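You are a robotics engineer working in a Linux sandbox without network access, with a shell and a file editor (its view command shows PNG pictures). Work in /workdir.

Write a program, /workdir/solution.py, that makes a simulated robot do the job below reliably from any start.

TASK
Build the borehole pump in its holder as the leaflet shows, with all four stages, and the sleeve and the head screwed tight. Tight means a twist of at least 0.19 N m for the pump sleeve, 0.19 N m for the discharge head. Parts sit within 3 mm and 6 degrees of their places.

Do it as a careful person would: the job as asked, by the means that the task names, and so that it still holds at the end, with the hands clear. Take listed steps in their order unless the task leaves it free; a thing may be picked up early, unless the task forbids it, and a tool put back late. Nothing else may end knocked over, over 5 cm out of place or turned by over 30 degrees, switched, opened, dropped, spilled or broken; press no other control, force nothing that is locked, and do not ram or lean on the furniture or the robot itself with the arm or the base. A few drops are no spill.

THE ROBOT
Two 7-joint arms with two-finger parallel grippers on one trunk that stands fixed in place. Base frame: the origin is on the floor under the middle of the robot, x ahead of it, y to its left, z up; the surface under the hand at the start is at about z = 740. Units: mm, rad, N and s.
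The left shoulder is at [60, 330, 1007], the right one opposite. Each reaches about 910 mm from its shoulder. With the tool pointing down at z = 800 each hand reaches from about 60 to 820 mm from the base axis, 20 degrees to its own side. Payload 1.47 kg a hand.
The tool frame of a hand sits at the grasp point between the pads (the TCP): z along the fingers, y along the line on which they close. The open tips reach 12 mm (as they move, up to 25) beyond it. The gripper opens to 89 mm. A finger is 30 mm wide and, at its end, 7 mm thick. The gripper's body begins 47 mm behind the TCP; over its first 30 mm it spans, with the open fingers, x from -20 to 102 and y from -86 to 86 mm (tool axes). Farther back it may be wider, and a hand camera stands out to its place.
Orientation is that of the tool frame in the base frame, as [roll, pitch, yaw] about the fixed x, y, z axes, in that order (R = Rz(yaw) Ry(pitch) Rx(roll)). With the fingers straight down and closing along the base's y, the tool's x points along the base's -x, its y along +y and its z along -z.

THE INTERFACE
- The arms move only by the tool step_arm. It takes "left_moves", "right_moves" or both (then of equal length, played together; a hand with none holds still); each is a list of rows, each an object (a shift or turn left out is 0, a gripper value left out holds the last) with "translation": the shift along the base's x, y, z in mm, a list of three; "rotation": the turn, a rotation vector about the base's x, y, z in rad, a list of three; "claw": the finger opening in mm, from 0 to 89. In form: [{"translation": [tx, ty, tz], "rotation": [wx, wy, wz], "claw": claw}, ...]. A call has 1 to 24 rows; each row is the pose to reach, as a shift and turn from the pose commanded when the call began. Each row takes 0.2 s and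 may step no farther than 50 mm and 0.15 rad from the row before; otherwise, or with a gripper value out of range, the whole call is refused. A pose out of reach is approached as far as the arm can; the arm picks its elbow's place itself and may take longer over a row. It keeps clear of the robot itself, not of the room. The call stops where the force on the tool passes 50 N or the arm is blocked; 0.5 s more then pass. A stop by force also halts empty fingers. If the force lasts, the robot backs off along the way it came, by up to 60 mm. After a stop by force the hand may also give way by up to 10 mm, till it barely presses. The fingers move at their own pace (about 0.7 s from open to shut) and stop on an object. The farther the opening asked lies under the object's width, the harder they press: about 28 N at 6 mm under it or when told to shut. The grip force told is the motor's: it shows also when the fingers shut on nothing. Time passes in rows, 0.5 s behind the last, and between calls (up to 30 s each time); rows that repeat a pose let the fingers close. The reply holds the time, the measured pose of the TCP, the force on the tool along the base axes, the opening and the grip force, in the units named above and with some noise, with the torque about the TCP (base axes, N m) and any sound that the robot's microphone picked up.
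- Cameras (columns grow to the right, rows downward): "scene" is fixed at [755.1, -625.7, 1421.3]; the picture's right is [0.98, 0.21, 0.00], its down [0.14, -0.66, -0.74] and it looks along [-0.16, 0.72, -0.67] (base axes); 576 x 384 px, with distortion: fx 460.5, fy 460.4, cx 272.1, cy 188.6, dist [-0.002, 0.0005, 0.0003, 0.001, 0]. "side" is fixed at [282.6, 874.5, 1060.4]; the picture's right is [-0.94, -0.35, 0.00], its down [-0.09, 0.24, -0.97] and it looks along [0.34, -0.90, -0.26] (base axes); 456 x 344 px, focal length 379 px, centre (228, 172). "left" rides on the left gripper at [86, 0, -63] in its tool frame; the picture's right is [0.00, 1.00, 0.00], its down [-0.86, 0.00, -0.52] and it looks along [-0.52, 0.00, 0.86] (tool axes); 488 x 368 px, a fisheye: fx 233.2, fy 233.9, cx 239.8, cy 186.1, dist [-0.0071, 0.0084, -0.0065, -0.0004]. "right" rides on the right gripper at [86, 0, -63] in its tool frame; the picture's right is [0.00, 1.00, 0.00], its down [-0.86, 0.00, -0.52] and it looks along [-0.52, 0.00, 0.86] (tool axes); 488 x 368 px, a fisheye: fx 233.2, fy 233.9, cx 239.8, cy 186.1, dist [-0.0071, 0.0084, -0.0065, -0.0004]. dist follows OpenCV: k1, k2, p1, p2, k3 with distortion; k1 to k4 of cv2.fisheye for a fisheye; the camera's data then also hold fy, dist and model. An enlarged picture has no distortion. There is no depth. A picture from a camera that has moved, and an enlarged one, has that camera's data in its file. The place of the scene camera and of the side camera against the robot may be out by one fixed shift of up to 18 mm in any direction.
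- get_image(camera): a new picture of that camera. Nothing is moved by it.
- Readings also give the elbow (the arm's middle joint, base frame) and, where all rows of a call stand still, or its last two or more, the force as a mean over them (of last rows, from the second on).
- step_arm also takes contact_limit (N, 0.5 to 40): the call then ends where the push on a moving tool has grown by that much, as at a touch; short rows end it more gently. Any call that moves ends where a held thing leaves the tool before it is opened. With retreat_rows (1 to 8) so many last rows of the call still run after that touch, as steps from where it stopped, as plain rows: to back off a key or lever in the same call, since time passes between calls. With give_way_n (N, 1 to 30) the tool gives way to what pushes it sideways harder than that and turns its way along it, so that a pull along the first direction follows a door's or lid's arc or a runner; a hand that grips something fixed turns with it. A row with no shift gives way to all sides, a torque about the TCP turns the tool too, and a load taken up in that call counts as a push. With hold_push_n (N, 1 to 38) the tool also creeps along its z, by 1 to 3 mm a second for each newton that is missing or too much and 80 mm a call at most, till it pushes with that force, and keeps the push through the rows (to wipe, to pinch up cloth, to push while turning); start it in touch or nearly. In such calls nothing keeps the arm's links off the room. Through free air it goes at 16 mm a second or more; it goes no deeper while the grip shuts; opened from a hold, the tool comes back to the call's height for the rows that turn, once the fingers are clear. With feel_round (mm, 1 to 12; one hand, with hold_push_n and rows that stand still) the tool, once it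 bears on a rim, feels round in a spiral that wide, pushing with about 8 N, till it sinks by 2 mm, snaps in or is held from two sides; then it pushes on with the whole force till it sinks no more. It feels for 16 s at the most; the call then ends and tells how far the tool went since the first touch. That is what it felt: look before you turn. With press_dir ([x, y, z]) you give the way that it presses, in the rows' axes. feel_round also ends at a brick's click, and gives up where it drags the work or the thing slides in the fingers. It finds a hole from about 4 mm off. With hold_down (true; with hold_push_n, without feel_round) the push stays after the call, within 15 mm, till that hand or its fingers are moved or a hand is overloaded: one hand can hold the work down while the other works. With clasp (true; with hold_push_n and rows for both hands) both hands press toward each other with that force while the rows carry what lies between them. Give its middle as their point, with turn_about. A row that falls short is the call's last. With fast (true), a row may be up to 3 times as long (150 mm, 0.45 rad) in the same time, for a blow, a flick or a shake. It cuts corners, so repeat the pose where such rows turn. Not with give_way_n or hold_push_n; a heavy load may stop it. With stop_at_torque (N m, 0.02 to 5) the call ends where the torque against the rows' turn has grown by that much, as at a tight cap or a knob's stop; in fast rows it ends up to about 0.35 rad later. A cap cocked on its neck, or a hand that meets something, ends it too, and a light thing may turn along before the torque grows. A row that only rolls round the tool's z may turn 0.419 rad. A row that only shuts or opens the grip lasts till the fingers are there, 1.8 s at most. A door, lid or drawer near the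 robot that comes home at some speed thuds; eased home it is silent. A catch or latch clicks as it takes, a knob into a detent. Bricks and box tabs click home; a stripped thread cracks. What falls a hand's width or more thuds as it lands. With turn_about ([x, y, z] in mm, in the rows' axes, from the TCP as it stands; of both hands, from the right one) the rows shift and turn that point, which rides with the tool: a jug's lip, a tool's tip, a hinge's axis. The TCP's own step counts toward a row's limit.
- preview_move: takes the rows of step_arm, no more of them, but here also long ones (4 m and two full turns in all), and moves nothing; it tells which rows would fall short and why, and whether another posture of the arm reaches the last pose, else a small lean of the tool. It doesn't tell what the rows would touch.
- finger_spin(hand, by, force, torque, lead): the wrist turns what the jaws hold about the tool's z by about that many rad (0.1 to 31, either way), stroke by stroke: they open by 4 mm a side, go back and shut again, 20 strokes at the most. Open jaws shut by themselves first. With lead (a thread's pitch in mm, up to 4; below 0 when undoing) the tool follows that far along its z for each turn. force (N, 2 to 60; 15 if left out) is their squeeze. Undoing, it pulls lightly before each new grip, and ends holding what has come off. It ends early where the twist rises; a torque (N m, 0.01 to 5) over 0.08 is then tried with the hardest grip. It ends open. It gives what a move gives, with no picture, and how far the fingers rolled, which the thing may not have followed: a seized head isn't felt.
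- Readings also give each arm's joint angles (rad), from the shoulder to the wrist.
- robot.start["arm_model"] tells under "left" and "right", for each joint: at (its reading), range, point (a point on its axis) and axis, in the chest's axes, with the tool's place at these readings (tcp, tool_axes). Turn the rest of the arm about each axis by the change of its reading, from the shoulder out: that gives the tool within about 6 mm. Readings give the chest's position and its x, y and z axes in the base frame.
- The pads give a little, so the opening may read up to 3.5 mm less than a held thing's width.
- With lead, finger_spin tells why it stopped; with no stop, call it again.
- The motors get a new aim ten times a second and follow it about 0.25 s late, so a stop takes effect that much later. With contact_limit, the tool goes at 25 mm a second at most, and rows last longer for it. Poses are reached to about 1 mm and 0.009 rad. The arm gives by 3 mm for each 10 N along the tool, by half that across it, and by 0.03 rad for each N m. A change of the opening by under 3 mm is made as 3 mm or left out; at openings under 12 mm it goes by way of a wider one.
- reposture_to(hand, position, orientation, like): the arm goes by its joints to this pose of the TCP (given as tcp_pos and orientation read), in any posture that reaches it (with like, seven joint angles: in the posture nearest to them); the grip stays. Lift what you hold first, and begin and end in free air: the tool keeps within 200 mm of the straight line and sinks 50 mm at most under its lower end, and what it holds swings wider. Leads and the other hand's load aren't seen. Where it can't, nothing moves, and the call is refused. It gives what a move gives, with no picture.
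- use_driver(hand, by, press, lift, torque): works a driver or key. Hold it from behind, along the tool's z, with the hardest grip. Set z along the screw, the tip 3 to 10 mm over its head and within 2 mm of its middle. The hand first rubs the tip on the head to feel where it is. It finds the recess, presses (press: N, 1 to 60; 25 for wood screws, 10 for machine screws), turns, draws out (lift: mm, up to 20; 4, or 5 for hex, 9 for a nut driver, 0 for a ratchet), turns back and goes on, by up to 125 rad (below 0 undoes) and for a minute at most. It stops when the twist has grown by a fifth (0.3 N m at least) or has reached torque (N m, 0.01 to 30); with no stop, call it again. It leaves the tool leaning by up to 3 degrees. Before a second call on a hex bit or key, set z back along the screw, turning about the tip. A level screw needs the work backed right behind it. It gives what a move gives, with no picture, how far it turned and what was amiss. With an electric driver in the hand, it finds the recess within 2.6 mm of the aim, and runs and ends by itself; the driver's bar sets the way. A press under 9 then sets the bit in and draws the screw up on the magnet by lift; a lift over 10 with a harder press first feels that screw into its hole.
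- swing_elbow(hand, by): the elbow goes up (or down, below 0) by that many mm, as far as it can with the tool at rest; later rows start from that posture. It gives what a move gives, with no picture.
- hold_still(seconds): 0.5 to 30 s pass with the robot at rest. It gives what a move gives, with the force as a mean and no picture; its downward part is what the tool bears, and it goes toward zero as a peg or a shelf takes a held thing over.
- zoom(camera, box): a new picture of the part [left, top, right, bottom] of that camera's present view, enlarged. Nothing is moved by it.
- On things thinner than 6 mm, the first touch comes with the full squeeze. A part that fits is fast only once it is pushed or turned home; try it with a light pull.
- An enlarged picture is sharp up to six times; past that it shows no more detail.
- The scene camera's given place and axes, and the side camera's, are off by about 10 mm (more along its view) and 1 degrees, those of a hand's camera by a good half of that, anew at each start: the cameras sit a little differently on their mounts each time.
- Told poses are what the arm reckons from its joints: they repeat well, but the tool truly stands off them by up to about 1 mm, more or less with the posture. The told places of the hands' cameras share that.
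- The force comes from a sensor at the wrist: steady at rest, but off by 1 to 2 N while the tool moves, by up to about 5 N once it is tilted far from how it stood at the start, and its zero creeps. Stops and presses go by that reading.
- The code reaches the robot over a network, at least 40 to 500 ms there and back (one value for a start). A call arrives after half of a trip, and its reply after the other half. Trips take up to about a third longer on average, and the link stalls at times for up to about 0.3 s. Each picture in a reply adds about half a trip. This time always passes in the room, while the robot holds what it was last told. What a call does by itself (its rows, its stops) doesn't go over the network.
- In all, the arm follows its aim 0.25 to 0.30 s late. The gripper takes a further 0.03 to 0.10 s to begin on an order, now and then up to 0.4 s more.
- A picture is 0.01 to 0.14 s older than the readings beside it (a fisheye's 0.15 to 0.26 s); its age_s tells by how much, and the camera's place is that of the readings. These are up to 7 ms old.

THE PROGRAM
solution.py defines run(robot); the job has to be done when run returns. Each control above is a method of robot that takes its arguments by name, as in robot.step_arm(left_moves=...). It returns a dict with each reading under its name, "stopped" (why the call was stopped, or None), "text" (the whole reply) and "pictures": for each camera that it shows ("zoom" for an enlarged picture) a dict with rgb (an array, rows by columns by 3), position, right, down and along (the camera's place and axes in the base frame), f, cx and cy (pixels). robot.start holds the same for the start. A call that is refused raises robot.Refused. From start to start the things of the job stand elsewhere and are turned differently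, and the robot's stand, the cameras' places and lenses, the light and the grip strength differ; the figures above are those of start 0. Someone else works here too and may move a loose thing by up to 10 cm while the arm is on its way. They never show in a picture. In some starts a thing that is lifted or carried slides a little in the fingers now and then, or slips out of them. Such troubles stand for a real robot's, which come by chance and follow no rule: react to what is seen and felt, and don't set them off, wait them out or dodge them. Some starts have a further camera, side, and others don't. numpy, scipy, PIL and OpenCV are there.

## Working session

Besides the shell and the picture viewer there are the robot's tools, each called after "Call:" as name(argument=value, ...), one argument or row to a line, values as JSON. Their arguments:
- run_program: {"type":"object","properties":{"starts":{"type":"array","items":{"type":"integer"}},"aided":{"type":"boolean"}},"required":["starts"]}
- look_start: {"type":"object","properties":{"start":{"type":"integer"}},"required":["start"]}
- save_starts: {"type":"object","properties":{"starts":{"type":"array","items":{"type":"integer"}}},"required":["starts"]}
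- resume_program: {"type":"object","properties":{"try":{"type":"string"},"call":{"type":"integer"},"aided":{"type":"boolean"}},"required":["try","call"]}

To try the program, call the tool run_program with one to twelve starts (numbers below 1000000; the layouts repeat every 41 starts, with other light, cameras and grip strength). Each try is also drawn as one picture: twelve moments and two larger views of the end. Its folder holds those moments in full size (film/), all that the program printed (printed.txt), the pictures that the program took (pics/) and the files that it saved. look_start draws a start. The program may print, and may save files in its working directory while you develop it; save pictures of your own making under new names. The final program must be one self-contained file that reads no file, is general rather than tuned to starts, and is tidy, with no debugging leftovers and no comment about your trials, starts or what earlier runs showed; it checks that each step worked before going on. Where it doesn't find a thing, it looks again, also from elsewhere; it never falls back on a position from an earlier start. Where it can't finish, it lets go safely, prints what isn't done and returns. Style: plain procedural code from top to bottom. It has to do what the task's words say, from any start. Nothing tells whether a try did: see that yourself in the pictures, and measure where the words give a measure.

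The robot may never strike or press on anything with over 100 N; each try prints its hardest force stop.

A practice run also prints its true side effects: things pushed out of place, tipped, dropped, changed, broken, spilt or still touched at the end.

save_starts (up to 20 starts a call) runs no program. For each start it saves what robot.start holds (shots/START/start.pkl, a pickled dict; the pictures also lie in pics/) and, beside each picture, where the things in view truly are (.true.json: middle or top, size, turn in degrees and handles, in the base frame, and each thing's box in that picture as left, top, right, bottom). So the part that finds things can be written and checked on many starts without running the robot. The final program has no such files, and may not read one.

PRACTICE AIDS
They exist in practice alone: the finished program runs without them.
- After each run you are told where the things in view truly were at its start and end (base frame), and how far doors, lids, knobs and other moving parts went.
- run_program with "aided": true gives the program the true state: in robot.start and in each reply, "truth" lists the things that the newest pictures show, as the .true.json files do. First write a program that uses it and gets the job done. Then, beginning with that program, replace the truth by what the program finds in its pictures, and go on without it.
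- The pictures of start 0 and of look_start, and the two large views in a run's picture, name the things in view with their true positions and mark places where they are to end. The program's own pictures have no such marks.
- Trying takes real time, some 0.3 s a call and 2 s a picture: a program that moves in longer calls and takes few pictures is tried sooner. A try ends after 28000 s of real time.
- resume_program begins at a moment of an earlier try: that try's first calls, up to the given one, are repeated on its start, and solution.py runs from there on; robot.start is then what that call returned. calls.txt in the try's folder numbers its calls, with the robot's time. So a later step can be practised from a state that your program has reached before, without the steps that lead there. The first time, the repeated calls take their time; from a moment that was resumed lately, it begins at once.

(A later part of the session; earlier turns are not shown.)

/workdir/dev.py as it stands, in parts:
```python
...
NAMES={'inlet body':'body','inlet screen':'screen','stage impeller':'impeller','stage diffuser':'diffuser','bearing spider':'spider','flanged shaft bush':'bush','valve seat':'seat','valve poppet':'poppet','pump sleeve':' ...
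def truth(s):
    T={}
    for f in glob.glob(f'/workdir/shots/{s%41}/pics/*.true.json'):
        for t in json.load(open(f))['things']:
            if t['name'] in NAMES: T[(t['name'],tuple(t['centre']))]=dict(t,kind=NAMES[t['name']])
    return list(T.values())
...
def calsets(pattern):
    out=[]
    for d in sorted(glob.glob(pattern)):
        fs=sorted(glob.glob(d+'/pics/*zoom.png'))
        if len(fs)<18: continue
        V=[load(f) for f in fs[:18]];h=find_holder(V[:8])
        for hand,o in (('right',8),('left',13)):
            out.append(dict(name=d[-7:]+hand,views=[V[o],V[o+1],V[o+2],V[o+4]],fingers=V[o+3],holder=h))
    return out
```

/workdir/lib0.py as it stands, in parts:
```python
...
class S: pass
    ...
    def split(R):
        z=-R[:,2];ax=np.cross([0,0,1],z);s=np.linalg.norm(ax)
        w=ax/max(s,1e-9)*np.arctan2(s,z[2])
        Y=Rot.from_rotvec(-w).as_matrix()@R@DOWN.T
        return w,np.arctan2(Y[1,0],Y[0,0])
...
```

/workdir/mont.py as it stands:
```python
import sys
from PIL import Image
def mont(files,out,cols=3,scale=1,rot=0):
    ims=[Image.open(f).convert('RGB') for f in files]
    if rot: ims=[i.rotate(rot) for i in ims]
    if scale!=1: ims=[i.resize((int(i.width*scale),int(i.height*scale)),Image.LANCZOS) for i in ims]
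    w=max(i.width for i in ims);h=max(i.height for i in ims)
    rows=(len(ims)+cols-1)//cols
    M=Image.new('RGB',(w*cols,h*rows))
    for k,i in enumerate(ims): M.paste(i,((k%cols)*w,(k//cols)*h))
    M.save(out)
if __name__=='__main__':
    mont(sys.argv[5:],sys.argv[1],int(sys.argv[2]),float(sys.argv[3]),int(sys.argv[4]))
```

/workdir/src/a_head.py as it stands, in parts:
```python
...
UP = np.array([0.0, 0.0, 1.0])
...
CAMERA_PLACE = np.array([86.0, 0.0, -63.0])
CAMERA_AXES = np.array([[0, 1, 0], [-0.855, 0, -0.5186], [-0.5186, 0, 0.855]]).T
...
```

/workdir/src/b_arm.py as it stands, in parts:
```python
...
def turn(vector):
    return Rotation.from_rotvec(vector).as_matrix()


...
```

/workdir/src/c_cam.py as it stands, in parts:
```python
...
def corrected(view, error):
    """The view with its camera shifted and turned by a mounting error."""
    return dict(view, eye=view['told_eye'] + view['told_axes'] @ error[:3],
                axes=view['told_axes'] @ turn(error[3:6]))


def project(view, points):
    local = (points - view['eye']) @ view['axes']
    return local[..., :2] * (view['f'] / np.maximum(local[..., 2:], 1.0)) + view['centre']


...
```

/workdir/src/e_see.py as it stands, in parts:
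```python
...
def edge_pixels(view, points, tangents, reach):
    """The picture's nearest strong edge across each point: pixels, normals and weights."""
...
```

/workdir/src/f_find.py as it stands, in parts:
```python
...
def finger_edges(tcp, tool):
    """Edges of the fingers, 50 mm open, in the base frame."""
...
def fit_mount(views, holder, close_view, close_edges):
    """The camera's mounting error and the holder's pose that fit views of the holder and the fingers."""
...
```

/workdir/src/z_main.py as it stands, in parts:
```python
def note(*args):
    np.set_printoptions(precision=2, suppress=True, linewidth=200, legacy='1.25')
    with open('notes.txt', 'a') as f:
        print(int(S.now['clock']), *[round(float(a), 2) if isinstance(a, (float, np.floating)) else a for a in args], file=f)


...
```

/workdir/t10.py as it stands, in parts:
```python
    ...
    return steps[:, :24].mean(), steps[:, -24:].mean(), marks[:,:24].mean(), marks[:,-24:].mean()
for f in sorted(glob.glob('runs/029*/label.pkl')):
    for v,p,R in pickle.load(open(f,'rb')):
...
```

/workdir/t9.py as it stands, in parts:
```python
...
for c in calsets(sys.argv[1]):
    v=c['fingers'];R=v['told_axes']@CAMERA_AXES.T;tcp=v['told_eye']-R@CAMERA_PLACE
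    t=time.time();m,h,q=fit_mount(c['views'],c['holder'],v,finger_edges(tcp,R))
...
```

Call:
run_program(
  starts=[95,98,99,107,110,86],
  aided=true,
)

```text
start 95: the program ran to its end; ended at 599 s after 354 calls; force stops 0; side effects: bh sleeve is still touched; picture: runs/031_start95/film.png
truly, at the start (base frame, mm): inlet body middle [463.0, 131.0, 813.0], turned -80.0 degrees; inlet screen middle [371.0, 22.0, 752.0], turned 35.0 degrees; stage impeller middle [707.0, 360.0, 749.0], turned -110.0 degrees; stage diffuser middle [644.0, -137.0, 750.0], turned -10.0 degrees; stage impeller middle [597.0, 398.0, 749.0], turned -18.0 degrees; stage diffuser middle [786.0, -309.0, 750.0], turned 113.0 degrees; stage impeller middle [629.0, 83.0, 749.0], turned -30.0 degrees; stage diffuser middle [561.0, -244.0, 750.0], turned -115.0 degrees; stage impeller middle [666.0, 240.0, 749.0], turned 166.0 degrees; stage diffuser middle [506.0, -398.0, 750.0], turned -47.0 degrees; bearing spider middle [328.0, 170.0, 748.0], turned -108.0 degrees; flanged shaft bush middle [648.0, -75.0, 752.0], turned 15.0 degrees; valve seat middle [350.0, -310.0, 749.0], turned -162.0 degrees; valve poppet middle [503.0, -76.0, 754.0], turned 99.0 degrees; pump sleeve middle [439.0, -127.0, 769.0], turned -52.0 degrees; discharge head middle [734.0, -180.0, 762.0], turned 30.0 degrees
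truly, at the end (base frame, mm): inlet body middle [570.0, -20.0, 821.0], turned -90.0 degrees; inlet screen middle [571.0, -20.0, 770.0], turned 135.0 degrees; stage impeller middle [570.0, -20.0, 863.0], turned -90.0 degrees; stage diffuser middle [570.0, -20.0, 804.0], turned 99.0 degrees; stage impeller middle [570.0, -20.0, 843.0], turned 30.0 degrees; stage diffuser middle [570.0, -20.0, 864.0], turned -156.0 degrees; stage impeller middle [570.0, -20.0, 803.0], turned 30.0 degrees; stage diffuser middle [569.0, -21.0, 844.0], turned 4.0 degrees; stage impeller middle [570.0, -20.0, 823.0], turned -90.0 degrees; stage diffuser middle [569.0, -20.0, 824.0], turned 93.0 degrees; bearing spider middle [570.0, -21.0, 882.0], turned -49.0 degrees; flanged shaft bush middle [571.0, -21.0, 886.0], turned 57.0 degrees; valve seat middle [572.0, -21.0, 899.0], turned -134.0 degrees; valve poppet middle [572.0, -21.0, 915.0], turned 72.0 degrees; pump sleeve middle [405.0, -150.0, 1049.0], turned 154.0 degrees; discharge head middle [734.0, -180.0, 762.0], turned 30.0 degrees
258 the diffuser was not gripped
598 the left hand does not reach its aim

start 98: the program ran to its end; ended at 458 s after 301 calls; force stops 0; side effects: bh bush is still touched; picture: runs/031_start98/film.png
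truly, at the start (base frame, mm): inlet body middle [811.0, -95.0, 813.0], turned 99.0 degrees; inlet screen middle [598.0, 180.0, 752.0], turned -162.0 degrees; stage impeller middle [499.0, 326.0, 749.0], turned -59.0 degrees; stage diffuser middle [302.0, -122.0, 750.0], turned -95.0 degrees; stage impeller middle [658.0, 365.0, 749.0], turned 145.0 degrees; stage diffuser middle [827.0, -254.0, 750.0], turned -177.0 degrees; stage impeller middle [401.0, 81.0, 749.0], turned -124.0 degrees; stage diffuser middle [588.0, -80.0, 750.0], turned -18.0 degrees; stage impeller middle [590.0, 284.0, 749.0], turned -79.0 degrees; stage diffuser middle [473.0, -231.0, 750.0], turned 120.0 degrees; bearing spider middle [351.0, 174.0, 748.0], turned -88.0 degrees; flanged shaft bush middle [517.0, 24.0, 752.0], turned 169.0 degrees; valve seat middle [465.0, -346.0, 749.0], turned 22.0 degrees; valve poppet middle [404.0, -57.0, 754.0], turned 41.0 degrees; pump sleeve middle [690.0, 8.0, 769.0], turned 158.0 degrees; discharge head middle [638.0, -221.0, 762.0], turned -90.0 degrees
truly, at the end (base frame, mm): inlet body middle [570.0, 30.0, 821.0], turned 90.0 degrees; inlet screen middle [570.0, 30.0, 770.0], turned -86.0 degrees; stage impeller middle [570.0, 29.0, 843.0], turned -31.0 degrees; stage diffuser middle [571.0, 30.0, 824.0], turned 42.0 degrees; stage impeller middle [571.0, 30.0, 803.0], turned 150.0 degrees; stage diffuser middle [571.0, 29.0, 864.0], turned -145.0 degrees; stage impeller middle [570.0, 29.0, 863.0], turned -31.0 degrees; stage diffuser middle [571.0, 29.0, 804.0], turned 54.0 degrees; stage impeller middle [570.0, 30.0, 823.0], turned 29.0 degrees; stage diffuser middle [570.0, 30.0, 844.0], turned -136.0 degrees; bearing spider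 middle [570.0, 30.0, 882.0], turned -30.0 degrees; flanged shaft bush middle [571.0, 29.0, 914.0], turned 112.0 degrees; valve seat middle [465.0, -346.0, 749.0], turned 22.0 degrees; valve poppet middle [404.0, -57.0, 754.0], turned 41.0 degrees; pump sleeve middle [690.0, 8.0, 769.0], turned 158.0 degrees; discharge head middle [638.0, -221.0, 762.0], turned -90.0 degrees
457 the bush does not go onto its seat

start 99: the program ran to its end; ended at 250 s after 165 calls; force stops 0; side effects: none; picture: runs/031_start99/film.png
truly, at the start (base frame, mm): inlet body middle [878.0, -80.0, 813.0], turned 21.0 degrees; inlet screen middle [510.0, 362.0, 752.0], turned 58.0 degrees; stage impeller middle [563.0, 508.0, 749.0], turned -131.0 degrees; stage diffuser middle [614.0, -73.0, 750.0], turned 117.0 degrees; stage impeller middle [703.0, 230.0, 749.0], turned -45.0 degrees; stage diffuser middle [351.0, -205.0, 750.0], turned -112.0 degrees; stage impeller middle [749.0, 10.0, 749.0], turned -36.0 degrees; stage diffuser middle [697.0, -249.0, 750.0], turned 121.0 degrees; stage impeller middle [573.0, 278.0, 749.0], turned -167.0 degrees; stage diffuser middle [526.0, 19.0, 750.0], turned 76.0 degrees; bearing spider middle [528.0, 176.0, 748.0], turned -157.0 degrees; flanged shaft bush middle [696.0, 395.0, 752.0], turned 126.0 degrees; valve seat middle [541.0, -155.0, 749.0], turned 174.0 degrees; valve poppet middle [399.0, 17.0, 754.0], turned -170.0 degrees; pump sleeve middle [741.0, 111.0, 769.0], turned -110.0 degrees; discharge head middle [737.0, -114.0, 762.0], turned -79.0 degrees
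truly, at the end (base frame, mm): inlet body middle [878.0, -80.0, 813.0], turned 21.0 degrees; inlet screen middle [510.0, 362.0, 752.0], turned 58.0 degrees; stage impeller middle [563.0, 508.0, 749.0], turned -131.0 degrees; stage diffuser middle [614.0, -73.0, 750.0], turned 117.0 degrees; stage impeller middle [703.0, 230.0, 749.0], turned -45.0 degrees; stage diffuser middle [351.0, -205.0, 750.0], turned -112.0 degrees; stage impeller middle [749.0, 10.0, 749.0], turned -36.0 degrees; stage diffuser middle [697.0, -249.0, 750.0], turned 121.0 degrees; stage impeller middle [573.0, 278.0, 749.0], turned -167.0 degrees; stage diffuser middle [526.0, 19.0, 750.0], turned 76.0 degrees; bearing spider middle [528.0, 176.0, 748.0], turned -157.0 degrees; flanged shaft bush middle [696.0, 395.0, 752.0], turned 126.0 degrees; valve seat middle [541.0, -155.0, 749.0], turned 174.0 degrees; valve poppet middle [399.0, 17.0, 754.0], turned -170.0 degrees; pump sleeve middle [416.0, -89.0, 769.0], turned 130.0 degrees; discharge head middle [737.0, -114.0, 762.0], turned -79.0 degrees
133 the body is not found
192 the body is not found
249 the body is not found

start 107: the program ran to its end; ended at 501 s after 261 calls; force stops 0; side effects: none; picture: runs/031_start107/film.png
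truly, at the start (base frame, mm): inlet body middle [620.0, -136.0, 813.0], turned -18.0 degrees; inlet screen middle [583.0, 222.0, 752.0], turned 36.0 degrees; stage impeller middle [488.0, 136.0, 749.0], turned -125.0 degrees; stage diffuser middle [387.0, -3.0, 750.0], turned 171.0 degrees; stage impeller middle [495.0, -17.0, 749.0], turned 146.0 degrees; stage diffuser middle [413.0, -99.0, 750.0], turned 59.0 degrees; stage impeller middle [740.0, 215.0, 749.0], turned 48.0 degrees; stage diffuser middle [540.0, -225.0, 750.0], turned -70.0 degrees; stage impeller middle [706.0, 394.0, 749.0], turned 38.0 degrees; stage diffuser middle [646.0, 77.0, 750.0], turned -3.0 degrees; bearing spider middle [426.0, 327.0, 748.0], turned -31.0 degrees; flanged shaft bush middle [514.0, 69.0, 752.0], turned -165.0 degrees; valve seat middle [598.0, -378.0, 749.0], turned 108.0 degrees; valve poppet middle [643.0, 11.0, 754.0], turned 123.0 degrees; pump sleeve middle [832.0, -107.0, 769.0], turned 163.0 degrees; discharge head middle [728.0, -251.0, 762.0], turned 67.0 degrees
truly, at the end (base frame, mm): inlet body middle [570.0, 29.0, 821.0], turned 89.0 degrees; inlet screen middle [570.0, 29.0, 770.0], turned 113.0 degrees; stage impeller middle [570.0, 29.0, 844.0], turned -92.0 degrees; stage diffuser middle [569.0, 30.0, 824.0], turned -85.0 degrees; stage impeller middle [570.0, 29.0, 803.0], turned 90.0 degrees; stage diffuser middle [545.0, -213.0, 764.0], turned -77.0 degrees; stage impeller middle [740.0, 215.0, 749.0], turned 48.0 degrees; stage diffuser middle [531.0, -226.0, 750.0], turned -76.0 degrees; stage impeller middle [570.0, 29.0, 823.0], turned 88.0 degrees; stage diffuser middle [571.0, 28.0, 804.0], turned -31.0 degrees; bearing spider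 middle [426.0, 327.0, 748.0], turned -31.0 degrees; flanged shaft bush middle [361.0, 180.0, 752.0], turned -158.0 degrees; valve seat middle [598.0, -378.0, 749.0], turned 108.0 degrees; valve poppet middle [541.0, 450.0, 754.0], turned 123.0 degrees; pump sleeve middle [832.0, -107.0, 769.0], turned 163.0 degrees; discharge head middle [728.0, -251.0, 762.0], turned 67.0 degrees
357 the diffuser slipped out of the fingers
383 the diffuser was not gripped
473 the diffuser is no longer where it was
486 the diffuser is no longer where it was
500 the diffuser is no longer where it was

start 110: the program ran to its end; ended at 728 s after 406 calls; force stops 0; side effects: none; picture: runs/031_start110/film.png
truly, at the start (base frame, mm): inlet body middle [702.0, 48.0, 813.0], turned 113.0 degrees; inlet screen middle [627.0, 366.0, 752.0], turned -122.0 degrees; stage impeller middle [572.0, 464.0, 749.0], turned 73.0 degrees; stage diffuser middle [529.0, -74.0, 750.0], turned -75.0 degrees; stage impeller middle [493.0, 245.0, 749.0], turned -131.0 degrees; stage diffuser middle [529.0, -173.0, 750.0], turned -157.0 degrees; stage impeller middle [560.0, 283.0, 749.0], turned 88.0 degrees; stage diffuser middle [494.0, 75.0, 750.0], turned 102.0 degrees; stage impeller middle [483.0, 342.0, 749.0], turned 166.0 degrees; stage diffuser middle [339.0, -14.0, 750.0], turned 145.0 degrees; bearing spider middle [681.0, 256.0, 748.0], turned -122.0 degrees; flanged shaft bush middle [394.0, 154.0, 752.0], turned -109.0 degrees; valve seat middle [332.0, -255.0, 749.0], turned 119.0 degrees; valve poppet middle [628.0, 85.0, 754.0], turned 83.0 degrees; pump sleeve middle [785.0, -93.0, 769.0], turned -65.0 degrees; discharge head middle [573.0, -263.0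, 762.0], turned -79.0 degrees
truly, at the end (base frame, mm): inlet body middle [570.0, 80.0, 821.0], turned 92.0 degrees; inlet screen middle [570.0, 79.0, 770.0], turned -66.0 degrees; stage impeller middle [570.0, 80.0, 803.0], turned 98.0 degrees; stage diffuser middle [570.0, 80.0, 824.0], turned 34.0 degrees; stage impeller middle [570.0, 80.0, 843.0], turned -29.0 degrees; stage diffuser middle [570.0, 80.0, 864.0], turned -28.0 degrees; stage impeller middle [570.0, 80.0, 823.0], turned 149.0 degrees; stage diffuser middle [570.0, 79.0, 804.0], turned -28.0 degrees; stage impeller middle [570.0, 80.0, 863.0], turned -149.0 degrees; stage diffuser middle [570.0, 80.0, 844.0], turned -98.0 degrees; bearing spider middle [570.0, 80.0, 882.0], turned -47.0 degrees; flanged shaft bush middle [570.0, 80.0, 886.0], turned -21.0 degrees; valve seat middle [570.0, 80.0, 899.0], turned -127.0 degrees; valve poppet middle [570.0, 80.0, 915.0], turned -130.0 degrees; pump sleeve middle [570.0, 80.0, 850.0], turned -27.0 degrees; discharge head middle [570.0, 80.0, 936.0], turned 53.0 degrees
done

start 86: the program ran to its end; ended at 879 s after 416 calls; force stops 0; side effects: none; picture: runs/031_start86/film.png
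truly, at the start (base frame, mm): inlet body middle [714.0, 321.0, 813.0], turned -107.0 degrees; inlet screen middle [766.0, 477.0, 752.0], turned 84.0 degrees; stage impeller middle [491.0, 75.0, 749.0], turned 27.0 degrees; stage diffuser middle [670.0, -186.0, 750.0], turned -20.0 degrees; stage impeller middle [790.0, 224.0, 749.0], turned -118.0 degrees; stage diffuser middle [587.0, 65.0, 750.0], turned -102.0 degrees; stage impeller middle [560.0, 147.0, 749.0], turned 11.0 degrees; stage diffuser middle [650.0, -316.0, 750.0], turned -3.0 degrees; stage impeller middle [609.0, 446.0, 749.0], turned 123.0 degrees; stage diffuser middle [733.0, -343.0, 750.0], turned -87.0 degrees; bearing spider middle [517.0, 283.0, 748.0], turned 81.0 degrees; flanged shaft bush middle [681.0, 162.0, 752.0], turned -136.0 degrees; valve seat middle [509.0, -221.0, 749.0], turned 101.0 degrees; valve poppet middle [780.0, -201.0, 754.0], turned -171.0 degrees; pump sleeve middle [857.0, -86.0, 769.0], turned -6.0 degrees; discharge head middle [787.0, 91.0, 762.0], turned 110.0 degrees
truly, at the end (base frame, mm): inlet body middle [670.0, 79.0, 821.0], turned -88.0 degrees; inlet screen middle [670.0, 79.0, 770.0], turned 98.0 degrees; stage impeller middle [670.0, 79.0, 843.0], turned 89.0 degrees; stage diffuser middle [670.0, 79.0, 864.0], turned 65.0 degrees; stage impeller middle [670.0, 79.0, 863.0], turned -88.0 degrees; stage diffuser middle [670.0, 80.0, 804.0], turned -103.0 degrees; stage impeller middle [670.0, 79.0, 803.0], turned 93.0 degrees; stage diffuser middle [670.0, 79.0, 824.0], turned 101.0 degrees; stage impeller middle [670.0, 79.0, 823.0], turned -149.0 degrees; stage diffuser middle [670.0, 79.0, 844.0], turned 29.0 degrees; bearing spider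 middle [670.0, 79.0, 882.0], turned 146.0 degrees; flanged shaft bush middle [670.0, 79.0, 886.0], turned 175.0 degrees; valve seat middle [670.0, 79.0, 899.0], turned 110.0 degrees; valve poppet middle [670.0, 78.0, 915.0], turned -14.0 degrees; pump sleeve middle [670.0, 79.0, 850.0], turned -23.0 degrees; discharge head middle [670.0, 79.0, 936.0], turned -158.0 degrees
done
```

```bash
cd /workdir; for s in 110 86; do tail -15 runs/031_start$s/notes.txt | cut -c1-260; done; echo; tail -5 runs/031_start95/notes.txt; tail -4 runs/031_start95/calls.txt; echo; tail -21 runs/031_start98/notes.txt; echo; sed -n 3p runs/031_start99/notes.txt
```

```text
585 TRUTH sleeve [-0.59 -0.25 -0.2 ] tilt 0 0.26 yaw -0.76
585 axis seat [ 2.16 -2.37] 0.71
595 lower sleeve False -0.1 [-0.1   0.41 -0.1 ] [-1.0, 0.4, -2.6]
650 spin sleeve 14.0 None [-1.15  2.15  9.41] ['chest position: [-0.1, 0.0, 1007.0]', 'chest axes: [[1.0, 0.0, 0.0], [0.0, 1.0, 0.0], [0.0, 0.0, 1.0]]', 'fingers rolled: 13.998', 'strokes: 6']
676 spin sleeve 4.01 the twist at the wrist rose to the torque asked for [-0.75  2.15  9.71] ['chest axes: [[1.0, 0.0, 0.0], [0.0, 1.0, 0.0], [0.0, 0.0, 1.0]]', 'fingers rolled: 4.014', 'strokes: 4', 'stopped: the twist at the wrist rose to the torque asked fo
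679 seated sleeve 5.0 0.82 0.76 0.48
679 plan (0.0, 'right')
687 locate head 0.72 [-0.6 -0.6  0. ]
693 grip head 56.8 [0.06 0.07 0.1 ] 0.0
700 held head [-1.36  0.68  0.01  0.  ] [-0.65  0.68 -0.76  0.  ] [0.8 0.8]
700 TRUTH head [ 0.39  1.35 -0.3 ] tilt 0 0.44 yaw 18.68
700 axis sleeve [ 0.66 -1.77] 0.7
706 lower head True 0.29 [-0.17 -0.54  0.29] [-0.9, 0.3, -2.2]
721 spin head 0.04 the twist at the wrist rose to the torque asked for [0.45 1.46 8.3 ] ['chest axes: [[1.0, 0.0, 0.0], [0.0, 1.0, 0.0], [0.0, 0.0, 1.0]]', 'fingers rolled: 0.035', 'strokes: 2', 'stopped: the twist at the wrist rose to the torque asked for']
725 seated head 5.0 0.78 0.63 0.61
811 spin sleeve 4.01 the twist at the wrist rose to the torque asked for [-0.65  1.31  9.31] ['chest axes: [[1.0, 0.0, 0.0], [0.0, 1.0, 0.0], [0.0, 0.0, 1.0]]', 'fingers rolled: 4.014', 'strokes: 4', 'stopped: the twist at the wrist rose to the torque asked fo
814 seated sleeve 2.0 0.78 0.78 0.49
814 plan (1.8600648364475725, 'left')
820 locate head 0.73 [4.2 0.6 0. ]
827 grip head 57.6 [-0.22 -0.39 -0.43] 45.84
838 held head [-0.29 -0.34 -0.29  0.  ] [ 0.45  0.14 -2.48  0.07] [0.64 0.74]
838 TRUTH head [-0.09 -0.15  2.75] tilt 0 4.26 yaw 10.1
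838 axis sleeve [0.29 0.74] 0.59
843 lower head True 3.96 [ 0.03 -0.11  3.96] [0.1, 0.8, -2.3]
846 held head [-0.22  0.01 -0.2   0.  ] [-1.44  0.27  1.19  0.01] [0.69 0.78]
846 TRUTH head [-0.42 -0.5   2.13] tilt 1 0.21 yaw 9.18
846 axis sleeve [0.24 0.1 ] 0.63
850 lower head False 2.82 [ 0.43 -0.6   2.82] [0.4, -0.1, 2.3]
869 spin head 0.04 the twist at the wrist rose to the torque asked for [-3.83 -0.35  8.7 ] ['chest axes: [[1.0, 0.0, 0.0], [0.0, 1.0, 0.0], [0.0, 0.0, 1.0]]', 'fingers rolled: 0.035', 'strokes: 2', 'stopped: the twist at the wrist rose to the torque asked for'
875 seated head 5.0 0.77 0.72 0.65

575 label -0.06
575 raise True 0.59 left
582 locate sleeve 0.54 [0.6 0.6 0. ]
588 grip sleeve 56.8 [0.38 0.06 0.48] 44.69
598 TROUBLE the left hand does not reach its aim
350 590.0 s step_arm
351 592.4 s step_arm
352 597.5 s step_arm
353 598.6 s step_arm

413 seated spider 1.0 0.83 0.83 0.34
413 plan (0.1787516737535404, 'left')
421 locate bush 0.84 [1.8 1.2 0. ]
427 grip bush 18.0 [0.79 0.46 0.44] 0.0
435 held bush [-1.14  0.46  0.    0.  ] [-0.84  0.51 -0.69  0.02] [0.68 0.7 ]
435 TRUTH bush [ 0.46 -0.51  0.1 ] tilt 0 0.17 yaw 11.21
435 axis spider [1.96 0.36] 0.8
438 lower bush True 19.0 [ 1.33 -0.31 19.  ] [-0.1, 0.6, -1.2]
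440 held bush [-0.8   0.18  0.01  0.  ] [ 4.92  0.22 -1.13 -0.18] [0.63 0.76]
440 TRUTH bush [-0.53  0.09  1.52] tilt 11 10.53 yaw 9.48
440 axis spider [ 0.64 -0.87] 0.78
444 lower bush True 4.18 [-0.25 -0.02  4.18] [-1.4, 1.1, 0.8]
446 held bush [ 0.45 -0.47  0.08  0.  ] [ 1.33 -0.38  0.33 -0.05] [0.78 0.76]
446 TRUTH bush [-1.47 -0.6   1.01] tilt 3 0.48 yaw 7.99
446 axis spider [ 1.06 -0.84] 0.67
449 lower bush False 4.38 [-0.15  0.33  4.38] [-1.8, 1.3, 4.2]
452 held bush [0.08 0.26 0.01 0.  ] [ 1.21  0.32 -0.11 -0.05] [0.82 0.79]
452 TRUTH bush [-0.84 -0.05  1.47] tilt 4 0.12 yaw 7.98
452 axis spider [ 0.94 -0.68] 0.74
456 lower bush True 4.48 [-0.09  0.2   4.48] [-1.4, 0.9, 0.4]
457 TROUBLE the bush does not go onto its seat

51 [('impeller', 0.93), ('impeller', 0.91), ('impeller', 0.9), ('diffuser', 0.87), ('screen', 0.86), ('head', 0.84), ('diffuser', 0.83), ('diffuser', 0.83), ('seat', 0.82), ('poppet', 0.82), ('spider', 0.81), ('impeller', 0.8), ('diffuser', 0.8), ('bush', 0.85), ('sleeve', 0.61)]
```

```bash
cd /workdir; awk '$1>=325' runs/031_start107/notes.txt | cut -c1-150; grep -h TRUTH runs/031*/notes.txt | awk '{print $3}' | sort | uniq -c | tr '\n' ' '; python3 - <<'E'
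import re,glob,numpy as np
np.set_printoptions(precision=2,suppress=True)
D={}
for f in sorted(glob.glob('/workdir/runs/031*/notes.txt')):
    for l in open(f):
        m=re.match(r'\d+ TRUTH (\w+) \[(.*)\] tilt (\S+) (\S+) yaw (\S+)',l)
        if m:
            e=np.array(m[2].split(),float);D.setdefault(m[1],[]).append([*e,float(m[3]),float(m[5])])
            if np.abs(e).max()>2 or float(m[3])>1 or (m[1] in('body','impeller') and abs(float(m[5]))>4 and 0): print(f[-20:-10],l.strip())
for k,v in D.items(): print(k,len(v),np.median(v,0)[:3],np.std(v,0)[:3])
E
```

```text
329 lower impeller False 0.4 [0.12 0.26 0.4 ] [-0.7, 1.4, -0.9]
333 seated impeller 4.0 0.72 0.72 0.35
333 plan (0.0, 'left')
342 locate diffuser 0.76 [ 0.6 -0.   0. ]
349 grip diffuser 49.6 [-0.03 -0.12  0.71] 0.0
357 TROUBLE the diffuser slipped out of the fingers
357 plan (0.0, 'right')
367 locate diffuser 0.47 [-0.  -1.2  0. ]
372 grip diffuser False [0.12 0.53 6.01] 0.0
383 TROUBLE the diffuser was not gripped
383 plan (0.0, 'left')
392 locate diffuser 0.77 [-0.6 -1.2  0. ]
399 grip diffuser 50.8 [-0.24 -0.19  0.01] 0.0
407 held diffuser [-0.59 -0.38  0.    0.  ] [ 0.41 -0.51 -1.2   0.01] [0.79 0.76]
407 TRUTH diffuser [ 1.34 -0.39  0.1 ] tilt 0 0.0 yaw 9.68
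407 axis impeller [ 1.29 -1.  ] 0.72
414 lower diffuser False 0.4 [0.19 0.42 0.4 ] [0.1, 0.3, -0.2]
419 seated diffuser 2.0 0.53 0.53 0.19
419 plan (0.0, 'left')
427 locate impeller 0.85 [ 0.6 -0.6  0. ]
434 grip impeller 39.7 [ 0.06 -0.05  0.65] 0.0
442 held impeller [-0.87 -0.68  0.    0.  ] [ 1.78 -0.58 -1.3  -0.05] [0.63 0.7 ]
442 TRUTH impeller [ 0.11 -0.07  1.41] tilt 0 2.74 yaw 5.02
442 yaw impeller 57.3 0.87 0.75
442 axis diffuser [ 0.97 -1.11] 0.67
450 lower impeller False 1.68 [ 0.42 -0.4   1.68] [-0.1, 0.4, 2.8]
455 seated impeller 2.0 0.73 0.73 0.43
455 plan (0.0, 'right')
465 locate diffuser 0.25 [-0. -6.  0.]
473 TROUBLE the diffuser is no longer where it was
473 plan (0.0, 'right')
478 locate diffuser 0.22 [ 0.6 -4.8  0. ]
486 TROUBLE the diffuser is no longer where it was
486 plan (0.0, 'right')
492 locate diffuser 0.2 [ 2.4 -4.8  0. ]
500 TROUBLE the diffuser is no longer where it was
      6 body       7 bush      18 diffuser       3 head      21 impeller       5 poppet       5 screen       3 seat       2 sleeve       4 spider 1_start110 147 TRUTH screen [-1.76 -1.02  3.  ] tilt 1 0.51 yaw 2.5
1_start110 176 TRUTH impeller [-1.22 -0.37  2.85] tilt 0 0.7 yaw -6.34
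1_start110 209 TRUTH diffuser [-0.03  2.13  1.13] tilt 0 0.48 yaw 17.57
1_start110 271 TRUTH diffuser [-2.17 -0.3   2.57] tilt 0 0.47 yaw 14.31
1_start110 356 TRUTH impeller [-0.5  -0.9   2.11] tilt 0 0.85 yaw 14.59
1_start110 370 TRUTH impeller [-0.45 -1.14  2.21] tilt 1 0.24 yaw 1.46
31_start86 143 TRUTH screen [-1.45 -0.47  2.41] tilt 0 0.17 yaw -24.6
31_start86 578 TRUTH poppet [-2.4  -0.33  3.98] tilt 1 9.22 yaw -8.64
31_start86 586 TRUTH poppet [-1.52  0.35  3.82] tilt 4 0.53 yaw -8.68
31_start86 838 TRUTH head [-0.09 -0.15  2.75] tilt 0 4.26 yaw 10.1
31_start86 846 TRUTH head [-0.42 -0.5   2.13] tilt 1 0.21 yaw 9.18
31_start95 121 TRUTH screen [-2.15 -0.45  1.85] tilt 0 0.55 yaw 25.02
31_start95 345 TRUTH diffuser [-0.09 -0.02  2.06] tilt 0 0.82 yaw -4.85
31_start98 149 TRUTH screen [-1.8  -0.59  2.04] tilt 0 0.35 yaw -19.17
31_start98 377 TRUTH diffuser [ 2.4  -1.18 -0.  ] tilt 0 0.08 yaw -4.12
31_start98 440 TRUTH bush [-0.53  0.09  1.52] tilt 11 10.53 yaw 9.48
31_start98 446 TRUTH bush [-1.47 -0.6   1.01] tilt 3 0.48 yaw 7.99
31_start98 452 TRUTH bush [-0.84 -0.05  1.47] tilt 4 0.12 yaw 7.98
body 6 [-0.03 -0.65  0.2 ] [0.64 0.49 0.81]
screen 5 [-1.76 -0.59  2.04] [1.06 0.21 1.01]
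impeller 21 [ 0.11 -0.75  0.3 ] [0.88 0.41 1.03]
diffuser 18 [ 0.7  -0.21  0.1 ] [1.04 0.76 0.78]
spider 4 [ 1.1  -0.86 -0.1 ] [0.41 0.69 0.43]
bush 7 [-0.38 -0.05  0.2 ] [0.86 0.75 0.65]
seat 3 [ 0.43 -0.19  0.  ] [0.24 0.22 0.26]
poppet 5 [-0.32 -0.33  0.2 ] [1.23 0.45 2.01]
sleeve 2 [-0.76 -0.33 -0.25] [0.17 0.08 0.05]
head 3 [-0.09 -0.15  2.13] [0.33 0.8  1.32]
```

View /workdir/runs/031_start107/film.png

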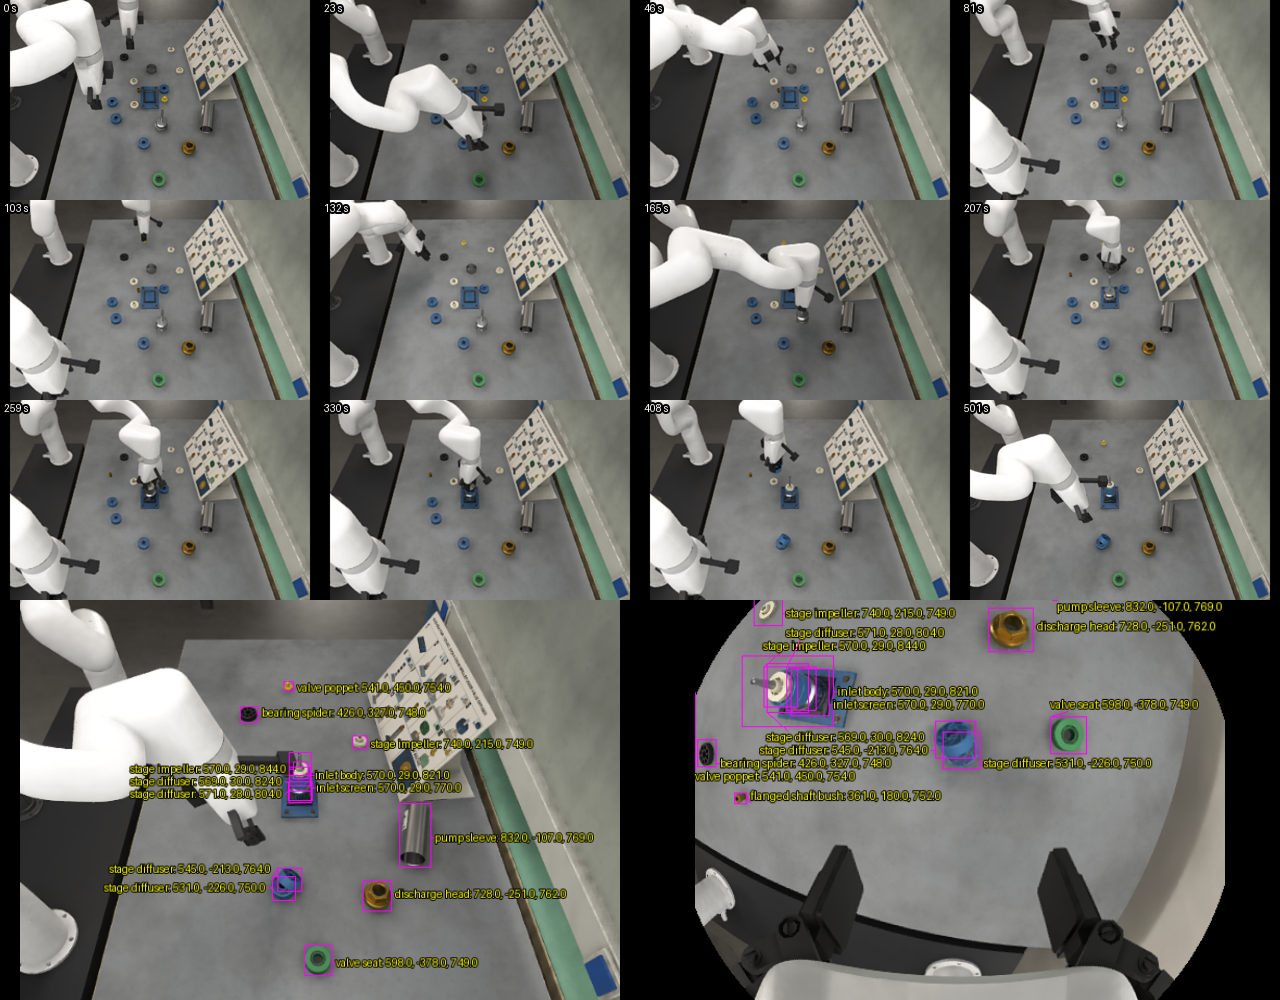

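```bash
cd /workdir; awk '$2>=340 && $2<=385' runs/031_start107/calls.txt | tr '\n' ';'; ls runs/031_start107/pics | grep zoom.png | tail -16 | tr '\n' ' '; python3 mont.py tmp/a.png 4 0.75 0 $(ls runs/031_start107/pics/*zoom.png | tail -15 | head -4)
```

```text
179 340.1 s reposture_to;180 342.1 s step_arm;181 342.5 s zoom;182 344.1 s step_arm;183 347.1 s step_arm;184 349.2 s step_arm;185 350.7 s step_arm;186 352.7 s step_arm;187 355.9 s reposture_to;188 357.4 s step_arm;189 359.6 s step_arm;190 362.0 s reposture_to;191 365.6 s reposture_to;192 367.6 s step_arm;193 367.9 s zoom;194 369.6 s step_arm;195 372.7 s step_arm;196 374.1 s step_arm;197 375.7 s step_arm;198 378.6 s step_arm;199 381.7 s reposture_to;200 383.1 s step_arm;201 383.5 s zoom;213_zoom.png 217_zoom.png 231_zoom.png 239_zoom.png 244_zoom.png 253_zoom.png 259_zoom.png 263_zoom.png 272_zoom.png 280_zoom.png 285_zoom.png 289_zoom.png 292_zoom.png 297_zoom.png 300_zoom.png 304_zoom.png 
```

View /workdir/tmp/a.png

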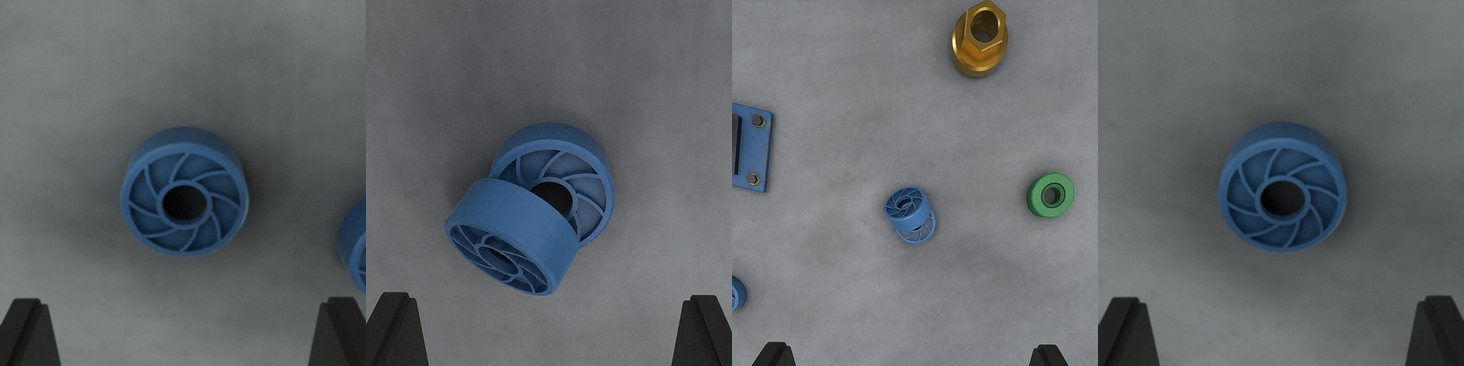

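```bash
cd /workdir; python3 - <<'E'
import re,glob,numpy as np
np.set_printoptions(precision=1,suppress=True,linewidth=200)
for f in sorted(glob.glob('/workdir/runs/031*/notes.txt')):
    L=open(f).read().splitlines()
    for i,l in enumerate(L):
        m=re.match(r'\d+ TRUTH (\w+) \[(.*)\] tilt (\S+) (\S+) yaw (\S+)',l)
        if m and (np.abs(np.array(m[2].split(),float)).max()>1.7 or '110' in f):
            g=[x for x in L[:i] if ' grip ' in x][-1].split()[-1];lo=[x for x in L[i:] if ' lower ' in x][0].split()
            print(f[-13:-10],'t',g,re.sub(r' +',' ',L[i-1]),'|',np.array(m[2].split(),float),m[3],'| low',lo[3],lo[4])
E
```

```text
110 t 14.9 120 held body [-0.51 -0.9 -0.13 0. ] [ 0.81 -0.74 -3.07 0. ] [0.77 0.77] | [ 0.1 -0.6 -0.2] 1 | low False 0.0
110 t 0.0 147 held screen [ 0.44 -0.36 -0. 0. ] [ 2.44 -0.12 -2.79 -0.01] [0.64 0.78] | [-1.8 -1.   3. ] 1 | low False 1.02
110 t 0.0 176 held impeller [-1.6 0.22 0. 0. ] [ 0.85 0.12 -2.64 -0.01] [0.6 0.76] | [-1.2 -0.4  2.9] 0 | low False 0.11
110 t 0.0 209 held diffuser [ 0.1 -0.24 0. 0. ] [-0.63 1.04 -1.23 0.01] [0.52 0.82] | [-0.   2.1  1.1] 0 | low False 1.1
110 t 0.0 241 held impeller [-1.37 -0.03 0.01 0. ] [ 1.23 -0.14 -2.46 -0.02] [0.72 0.75] | [ 1.4 -0.2 -0.5] 0 | low False 0.31
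110 t 0.0 271 held diffuser [-0.39 -0.02 0. 0. ] [ 1.11 0.11 -2.77 0.01] [0.72 0.79] | [-2.2 -0.3  2.6] 0 | low False 0.79
110 t 0.0 299 held impeller [-1.98 0.49 -0. 0. ] [ 0.85 0.34 -2.71 -0. ] [0.67 0.7 ] | [ 1.  -0.6 -0.2] 0 | low False 0.8
110 t 0.0 327 held diffuser [-1.7 -0.2 0. 0. ] [ 0.96 0.14 -2.61 0.01] [0.79 0.83] | [ 1.1 -1.   0.1] 0 | low False 1.6
110 t 0.0 356 held impeller [-1.77 -0.71 0.01 0. ] [ 0.41 -0.62 -2.1 -0.02] [0.69 0.76] | [-0.5 -0.9  2.1] 0 | low True 38.91
110 t 0.0 364 held impeller [-0.03 0.16 -0. 0. ] [ 0.63 0.18 -0.54 0. ] [0.65 0.69] | [-0.3 -0.8  1.7] 1 | low True 39.01
110 t 0.0 370 held impeller [0.21 0.08 0. 0. ] [ 0.71 0.08 -0.35 -0. ] [0.66 0.66] | [-0.5 -1.1  2.2] 1 | low True 2.31
110 t 0.0 397 held diffuser [-1.03 -0.55 0. 0. ] [ 1.32 -0.76 -2.39 0.01] [0.83 0.83] | [ 0.8 -0.2  0.3] 0 | low False 0.4
110 t 0.0 425 held spider [-0.95 -0.11 0. 0. ] [ 0.86 -0.03 -2.18 -0. ] [0.7 0.71] | [ 1.4 -0.7 -0.5] 0 | low False -0.2
110 t 0.0 455 held bush [-0.77 0.61 -0. 0. ] [-0.69 0.63 -0.14 0. ] [0.79 0.79] | [0.3 1.8 0.1] 0 | low False 0.6
110 t 0.0 487 held seat [-1.11 -0.07 0. 0. ] [ 1.59 -0.34 -2.61 0. ] [0.83 0.87] | [ 0.4 -0.2  0.5] 0 | low False 0.3
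110 t 0.0 514 held poppet [-0.62 -0.51 0. 0. ] [ 1.19 -0.42 -2.08 -0.01] [0.97 0.93] | [ 1.  -0.9 -0.3] 0 | low False 0.9
110 t 0.0 585 held sleeve [0.78 0.37 0. 0. ] [ 0.57 0.37 -2.3 0.01] [0.86 0.86] | [-0.6 -0.2 -0.2] 0 | low False -0.1
110 t 0.0 700 held head [-1.36 0.68 0.01 0. ] [-0.65 0.68 -0.76 0. ] [0.8 0.8] | [ 0.4  1.4 -0.3] 0 | low True 0.29
t86 t 0.0 107 held body [-0.44 -0.29 -0. 0. ] [-0.02 -0.1 -2.2 0.01] [0.66 0.74] | [-1.1 -0.4  1.9] 0 | low True 2.1
t86 t 14.9 143 held screen [ 0.27 -0.02 0.07 0. ] [ 1.33 0.02 -1.52 -0. ] [0.66 0.83] | [-1.4 -0.5  2.4] 0 | low False 0.3
t86 t 14.9 578 held poppet [0.14 0.85 0.04 0. ] [ 7.47 0.75 -2.29 -0.16] [0.76 0.95] | [-2.4 -0.3  4. ] 1 | low False 5.07
t86 t 14.9 586 held poppet [0.15 0.64 0.08 0. ] [-2.93 0.58 2.21 0.02] [0.72 0.76] | [-1.5  0.3  3.8] 4 | low False 4.07
t86 t 45.84 838 held head [-0.29 -0.34 -0.29 0. ] [ 0.45 0.14 -2.48 0.07] [0.64 0.74] | [-0.1 -0.1  2.8] 0 | low True 3.96
t86 t 45.84 846 held head [-0.22 0.01 -0.2 0. ] [-1.44 0.27 1.19 0.01] [0.69 0.78] | [-0.4 -0.5  2.1] 1 | low False 2.82
t95 t 0.0 121 held screen [ 1.15 -0.51 0. 0. ] [ 2.75 -1.06 -2.15 -0.01] [0.67 0.87] | [-2.1 -0.5  1.9] 0 | low False 0.62
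t95 t 0.0 189 held diffuser [ 0.01 -0.04 -0. 0. ] [ 1.45 -0.24 -1.58 0.01] [0.83 0.82] | [2.  0.2 0.6] 0 | low False 0.6
t95 t 0.0 345 held diffuser [-0.85 -0.18 -0. 0. ] [ 0.88 -0.42 -1.96 0.01] [0.75 0.82] | [-0.1 -0.   2.1] 0 | low False 1.55
t98 t 0.0 149 held screen [ 0.7 -0.27 0. 0. ] [ 2.34 -0.49 -2.34 -0.01] [0.63 0.84] | [-1.8 -0.6  2. ] 0 | low False 0.92
t98 t 0.0 178 held impeller [-0.8 -0.79 0. 0. ] [ 1.49 -0.53 -1.62 -0.04] [0.58 0.67] | [-0.9 -0.9  1.8] 0 | low False 0.27
t98 t 0.0 350 held impeller [ 0.29 -1.13 0. 0. ] [ 1.06 -1.14 -0.88 -0.01] [0.56 0.59] | [ 2.  -1.5 -0.4] 0 | low False 0.89
t98 t 25.21 377 held diffuser [ 0.05 -1.2 0.02 0. ] [ 0.34 -1.18 -0.65 0.02] [0.77 0.79] | [ 2.4 -1.2 -0. ] 0 | low False 0.9
t98 t 0.0 405 held spider [ 0.61 -0.51 0. 0. ] [ 0.12 -0.55 0.7 0. ] [0.58 0.56] | [ 1.2 -1.7  0.3] 0 | low False 1.0
```

```bash
cd /workdir; python3 - <<'E'
s=open('dev.py').read()
s=s.replace("views=[V[o],V[o+1],V[o+2],V[o+4]],fingers=V[o+3]","views=[V[o],V[o+1],V[o+2],V[o+3+('028' in d)]],fingers=V[o+4-('028' in d)]")
s=s.replace("def truth(s):","def note(*a): pass\ndef truth(s):")
open('dev.py','w').write(s)
E
cat > t13.py <<'E'
from dev import *
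from scipy.sparse import lil_matrix
C=calsets('runs/029*')+calsets('runs/03[01]*')
def fe(k,n=12):
    y1,z1,y3,z4=k;P=[];T=[];u=np.linspace(0,1,n)[:,None]
    for s in (1,-1):
        for a,b in (((-12,y1,z1),(12,y1,z1)),((15,y3,z4-1),(15,y3,z4-9)),((15,28,z4),(15,31,z4))):
            a,b=np.array(a)*[1,s,1],np.array(b)*[1,s,1]
            P.append(a+u*(b-a));T.append(np.tile((b-a)/np.linalg.norm(b-a),(n,1)))
    return np.vstack(P),np.vstack(T)
def he(eye,d):
    points, tangents = [], []
    for half, height in ((d[:2], d[2]), (d[3:5], d[5])):
        for axis, sign in ((0, 1), (0, -1), (1, 1), (1, -1)):
            if sign * eye[axis] < (45,70)[axis] - 4 - (0 if height<11 else (13.5,31.4)[axis]):
                along = np.eye(3)[1 - axis]
                points.append(sign * half[axis] * np.eye(3)[axis] + height * UP+ along * half[1 - axis] * np.linspace(-0.9, 0.9, 8)[:,None]);tangents += [along] * 8
    return np.vstack(points), np.array(tangents)
g0=np.array([25.9,22.7,33,21.2,45,70,7.3,31.5,38.6,15.6])
def sights(c,g,e):
    P,T=fe(g[:4]);out=[(corrected(c['fingers'],e),P@c['R'].T+c['tcp'],T@c['R'].T)]
    rot=turn([0,0,e[8]])@c['h'].rot
    for v in c['views']:
        p,t=he((v['told_eye']-c['h'].place)@c['h'].rot,g[4:])
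        out.append((corrected(v,e),p@rot.T+c['h'].place+[*e[6:8],0],t@rot.T))
    return out
for c in C:
    v=c['fingers'];c['R']=v['told_axes']@CAMERA_AXES.T;c['tcp']=v['told_eye']-c['R']@CAMERA_PLACE
    m,c['h'],q=fit_mount(c['views'],c['holder'],v,finger_edges(c['tcp'],c['R']));c['e']=np.r_[m,0,0,0]
    c['found']=[edge_pixels(*s,0.8) for s in sights(c,g0,c['e'])]
st=np.array([4,4,4,.015,.015,.015,10,10,.05])
def res1(c,g,e):
    return np.concatenate([((project(v,p)-px)*ac).sum(1)*w*(3 if i==0 else 1) for i,((v,p,_),(px,ac,w)) in enumerate(zip(sights(c,g,e),c['found']))]+[0.3*e/st])
sizes=[len(res1(c,g0,c['e'])) for c in C];J=lil_matrix((sum(sizes)+10,10+9*len(C)));o=0
for i,n in enumerate(sizes): J[o:o+n,:10]=1;J[o:o+n,10+9*i:19+9*i]=1;o+=n
J[o:,:10]=1
for y1 in (25.9,25.35,None):
    def res(x):
        g=x[:10];w=np.full(10,0.3);t=g0.copy()
        if y1: w[0]=50;t[0]=y1
        return np.concatenate([res1(c,g,x[10+9*i:19+9*i]*st) for i,c in enumerate(C)]+[(g-t)*w])
    x0=np.concatenate([g0]+[c['e']/st for c in C])
    if y1: x0[0]=y1
    r=least_squares(res,x0,jac_sparsity=J,loss='soft_l1',f_scale=0.5,max_nfev=25)
    E=r.x[10:].reshape(-1,9)*st
    print(y1,round(r.cost,1),r.x[:10],'mean',E.mean(0)[:6]*[1,1,1,100,100,100],'sd',E.std(0)[:6]*[1,1,1,100,100,100],flush=True)
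E
time python3 t13.py
```

```text
25.9 277.6 [25.89 22.55 33.03 21.24 45.14 70.    7.05 31.79 38.82 15.18] mean [-0.35  0.06 -1.09 -0.43  0.35 -0.04] sd [3.92 3.38 8.3  0.64 0.64 0.6 ]
25.35 276.0 [25.35 21.56 32.62 20.96 45.06 69.89  6.64 31.69 38.72 14.9 ] mean [-0.34  0.65 -0.02 -0.2   0.35 -0.04] sd [3.83 3.32 8.2  0.64 0.63 0.6 ]
None 275.1 [25.55 21.94 32.77 21.08 45.09 69.93  6.78 31.73 38.76 14.99] mean [-0.35  0.43 -0.4  -0.29  0.35 -0.04] sd [3.86 3.34 8.24 0.64 0.63 0.6 ]
real	1m50.763s
user	1m45.625s
sys	0m8.880s
```

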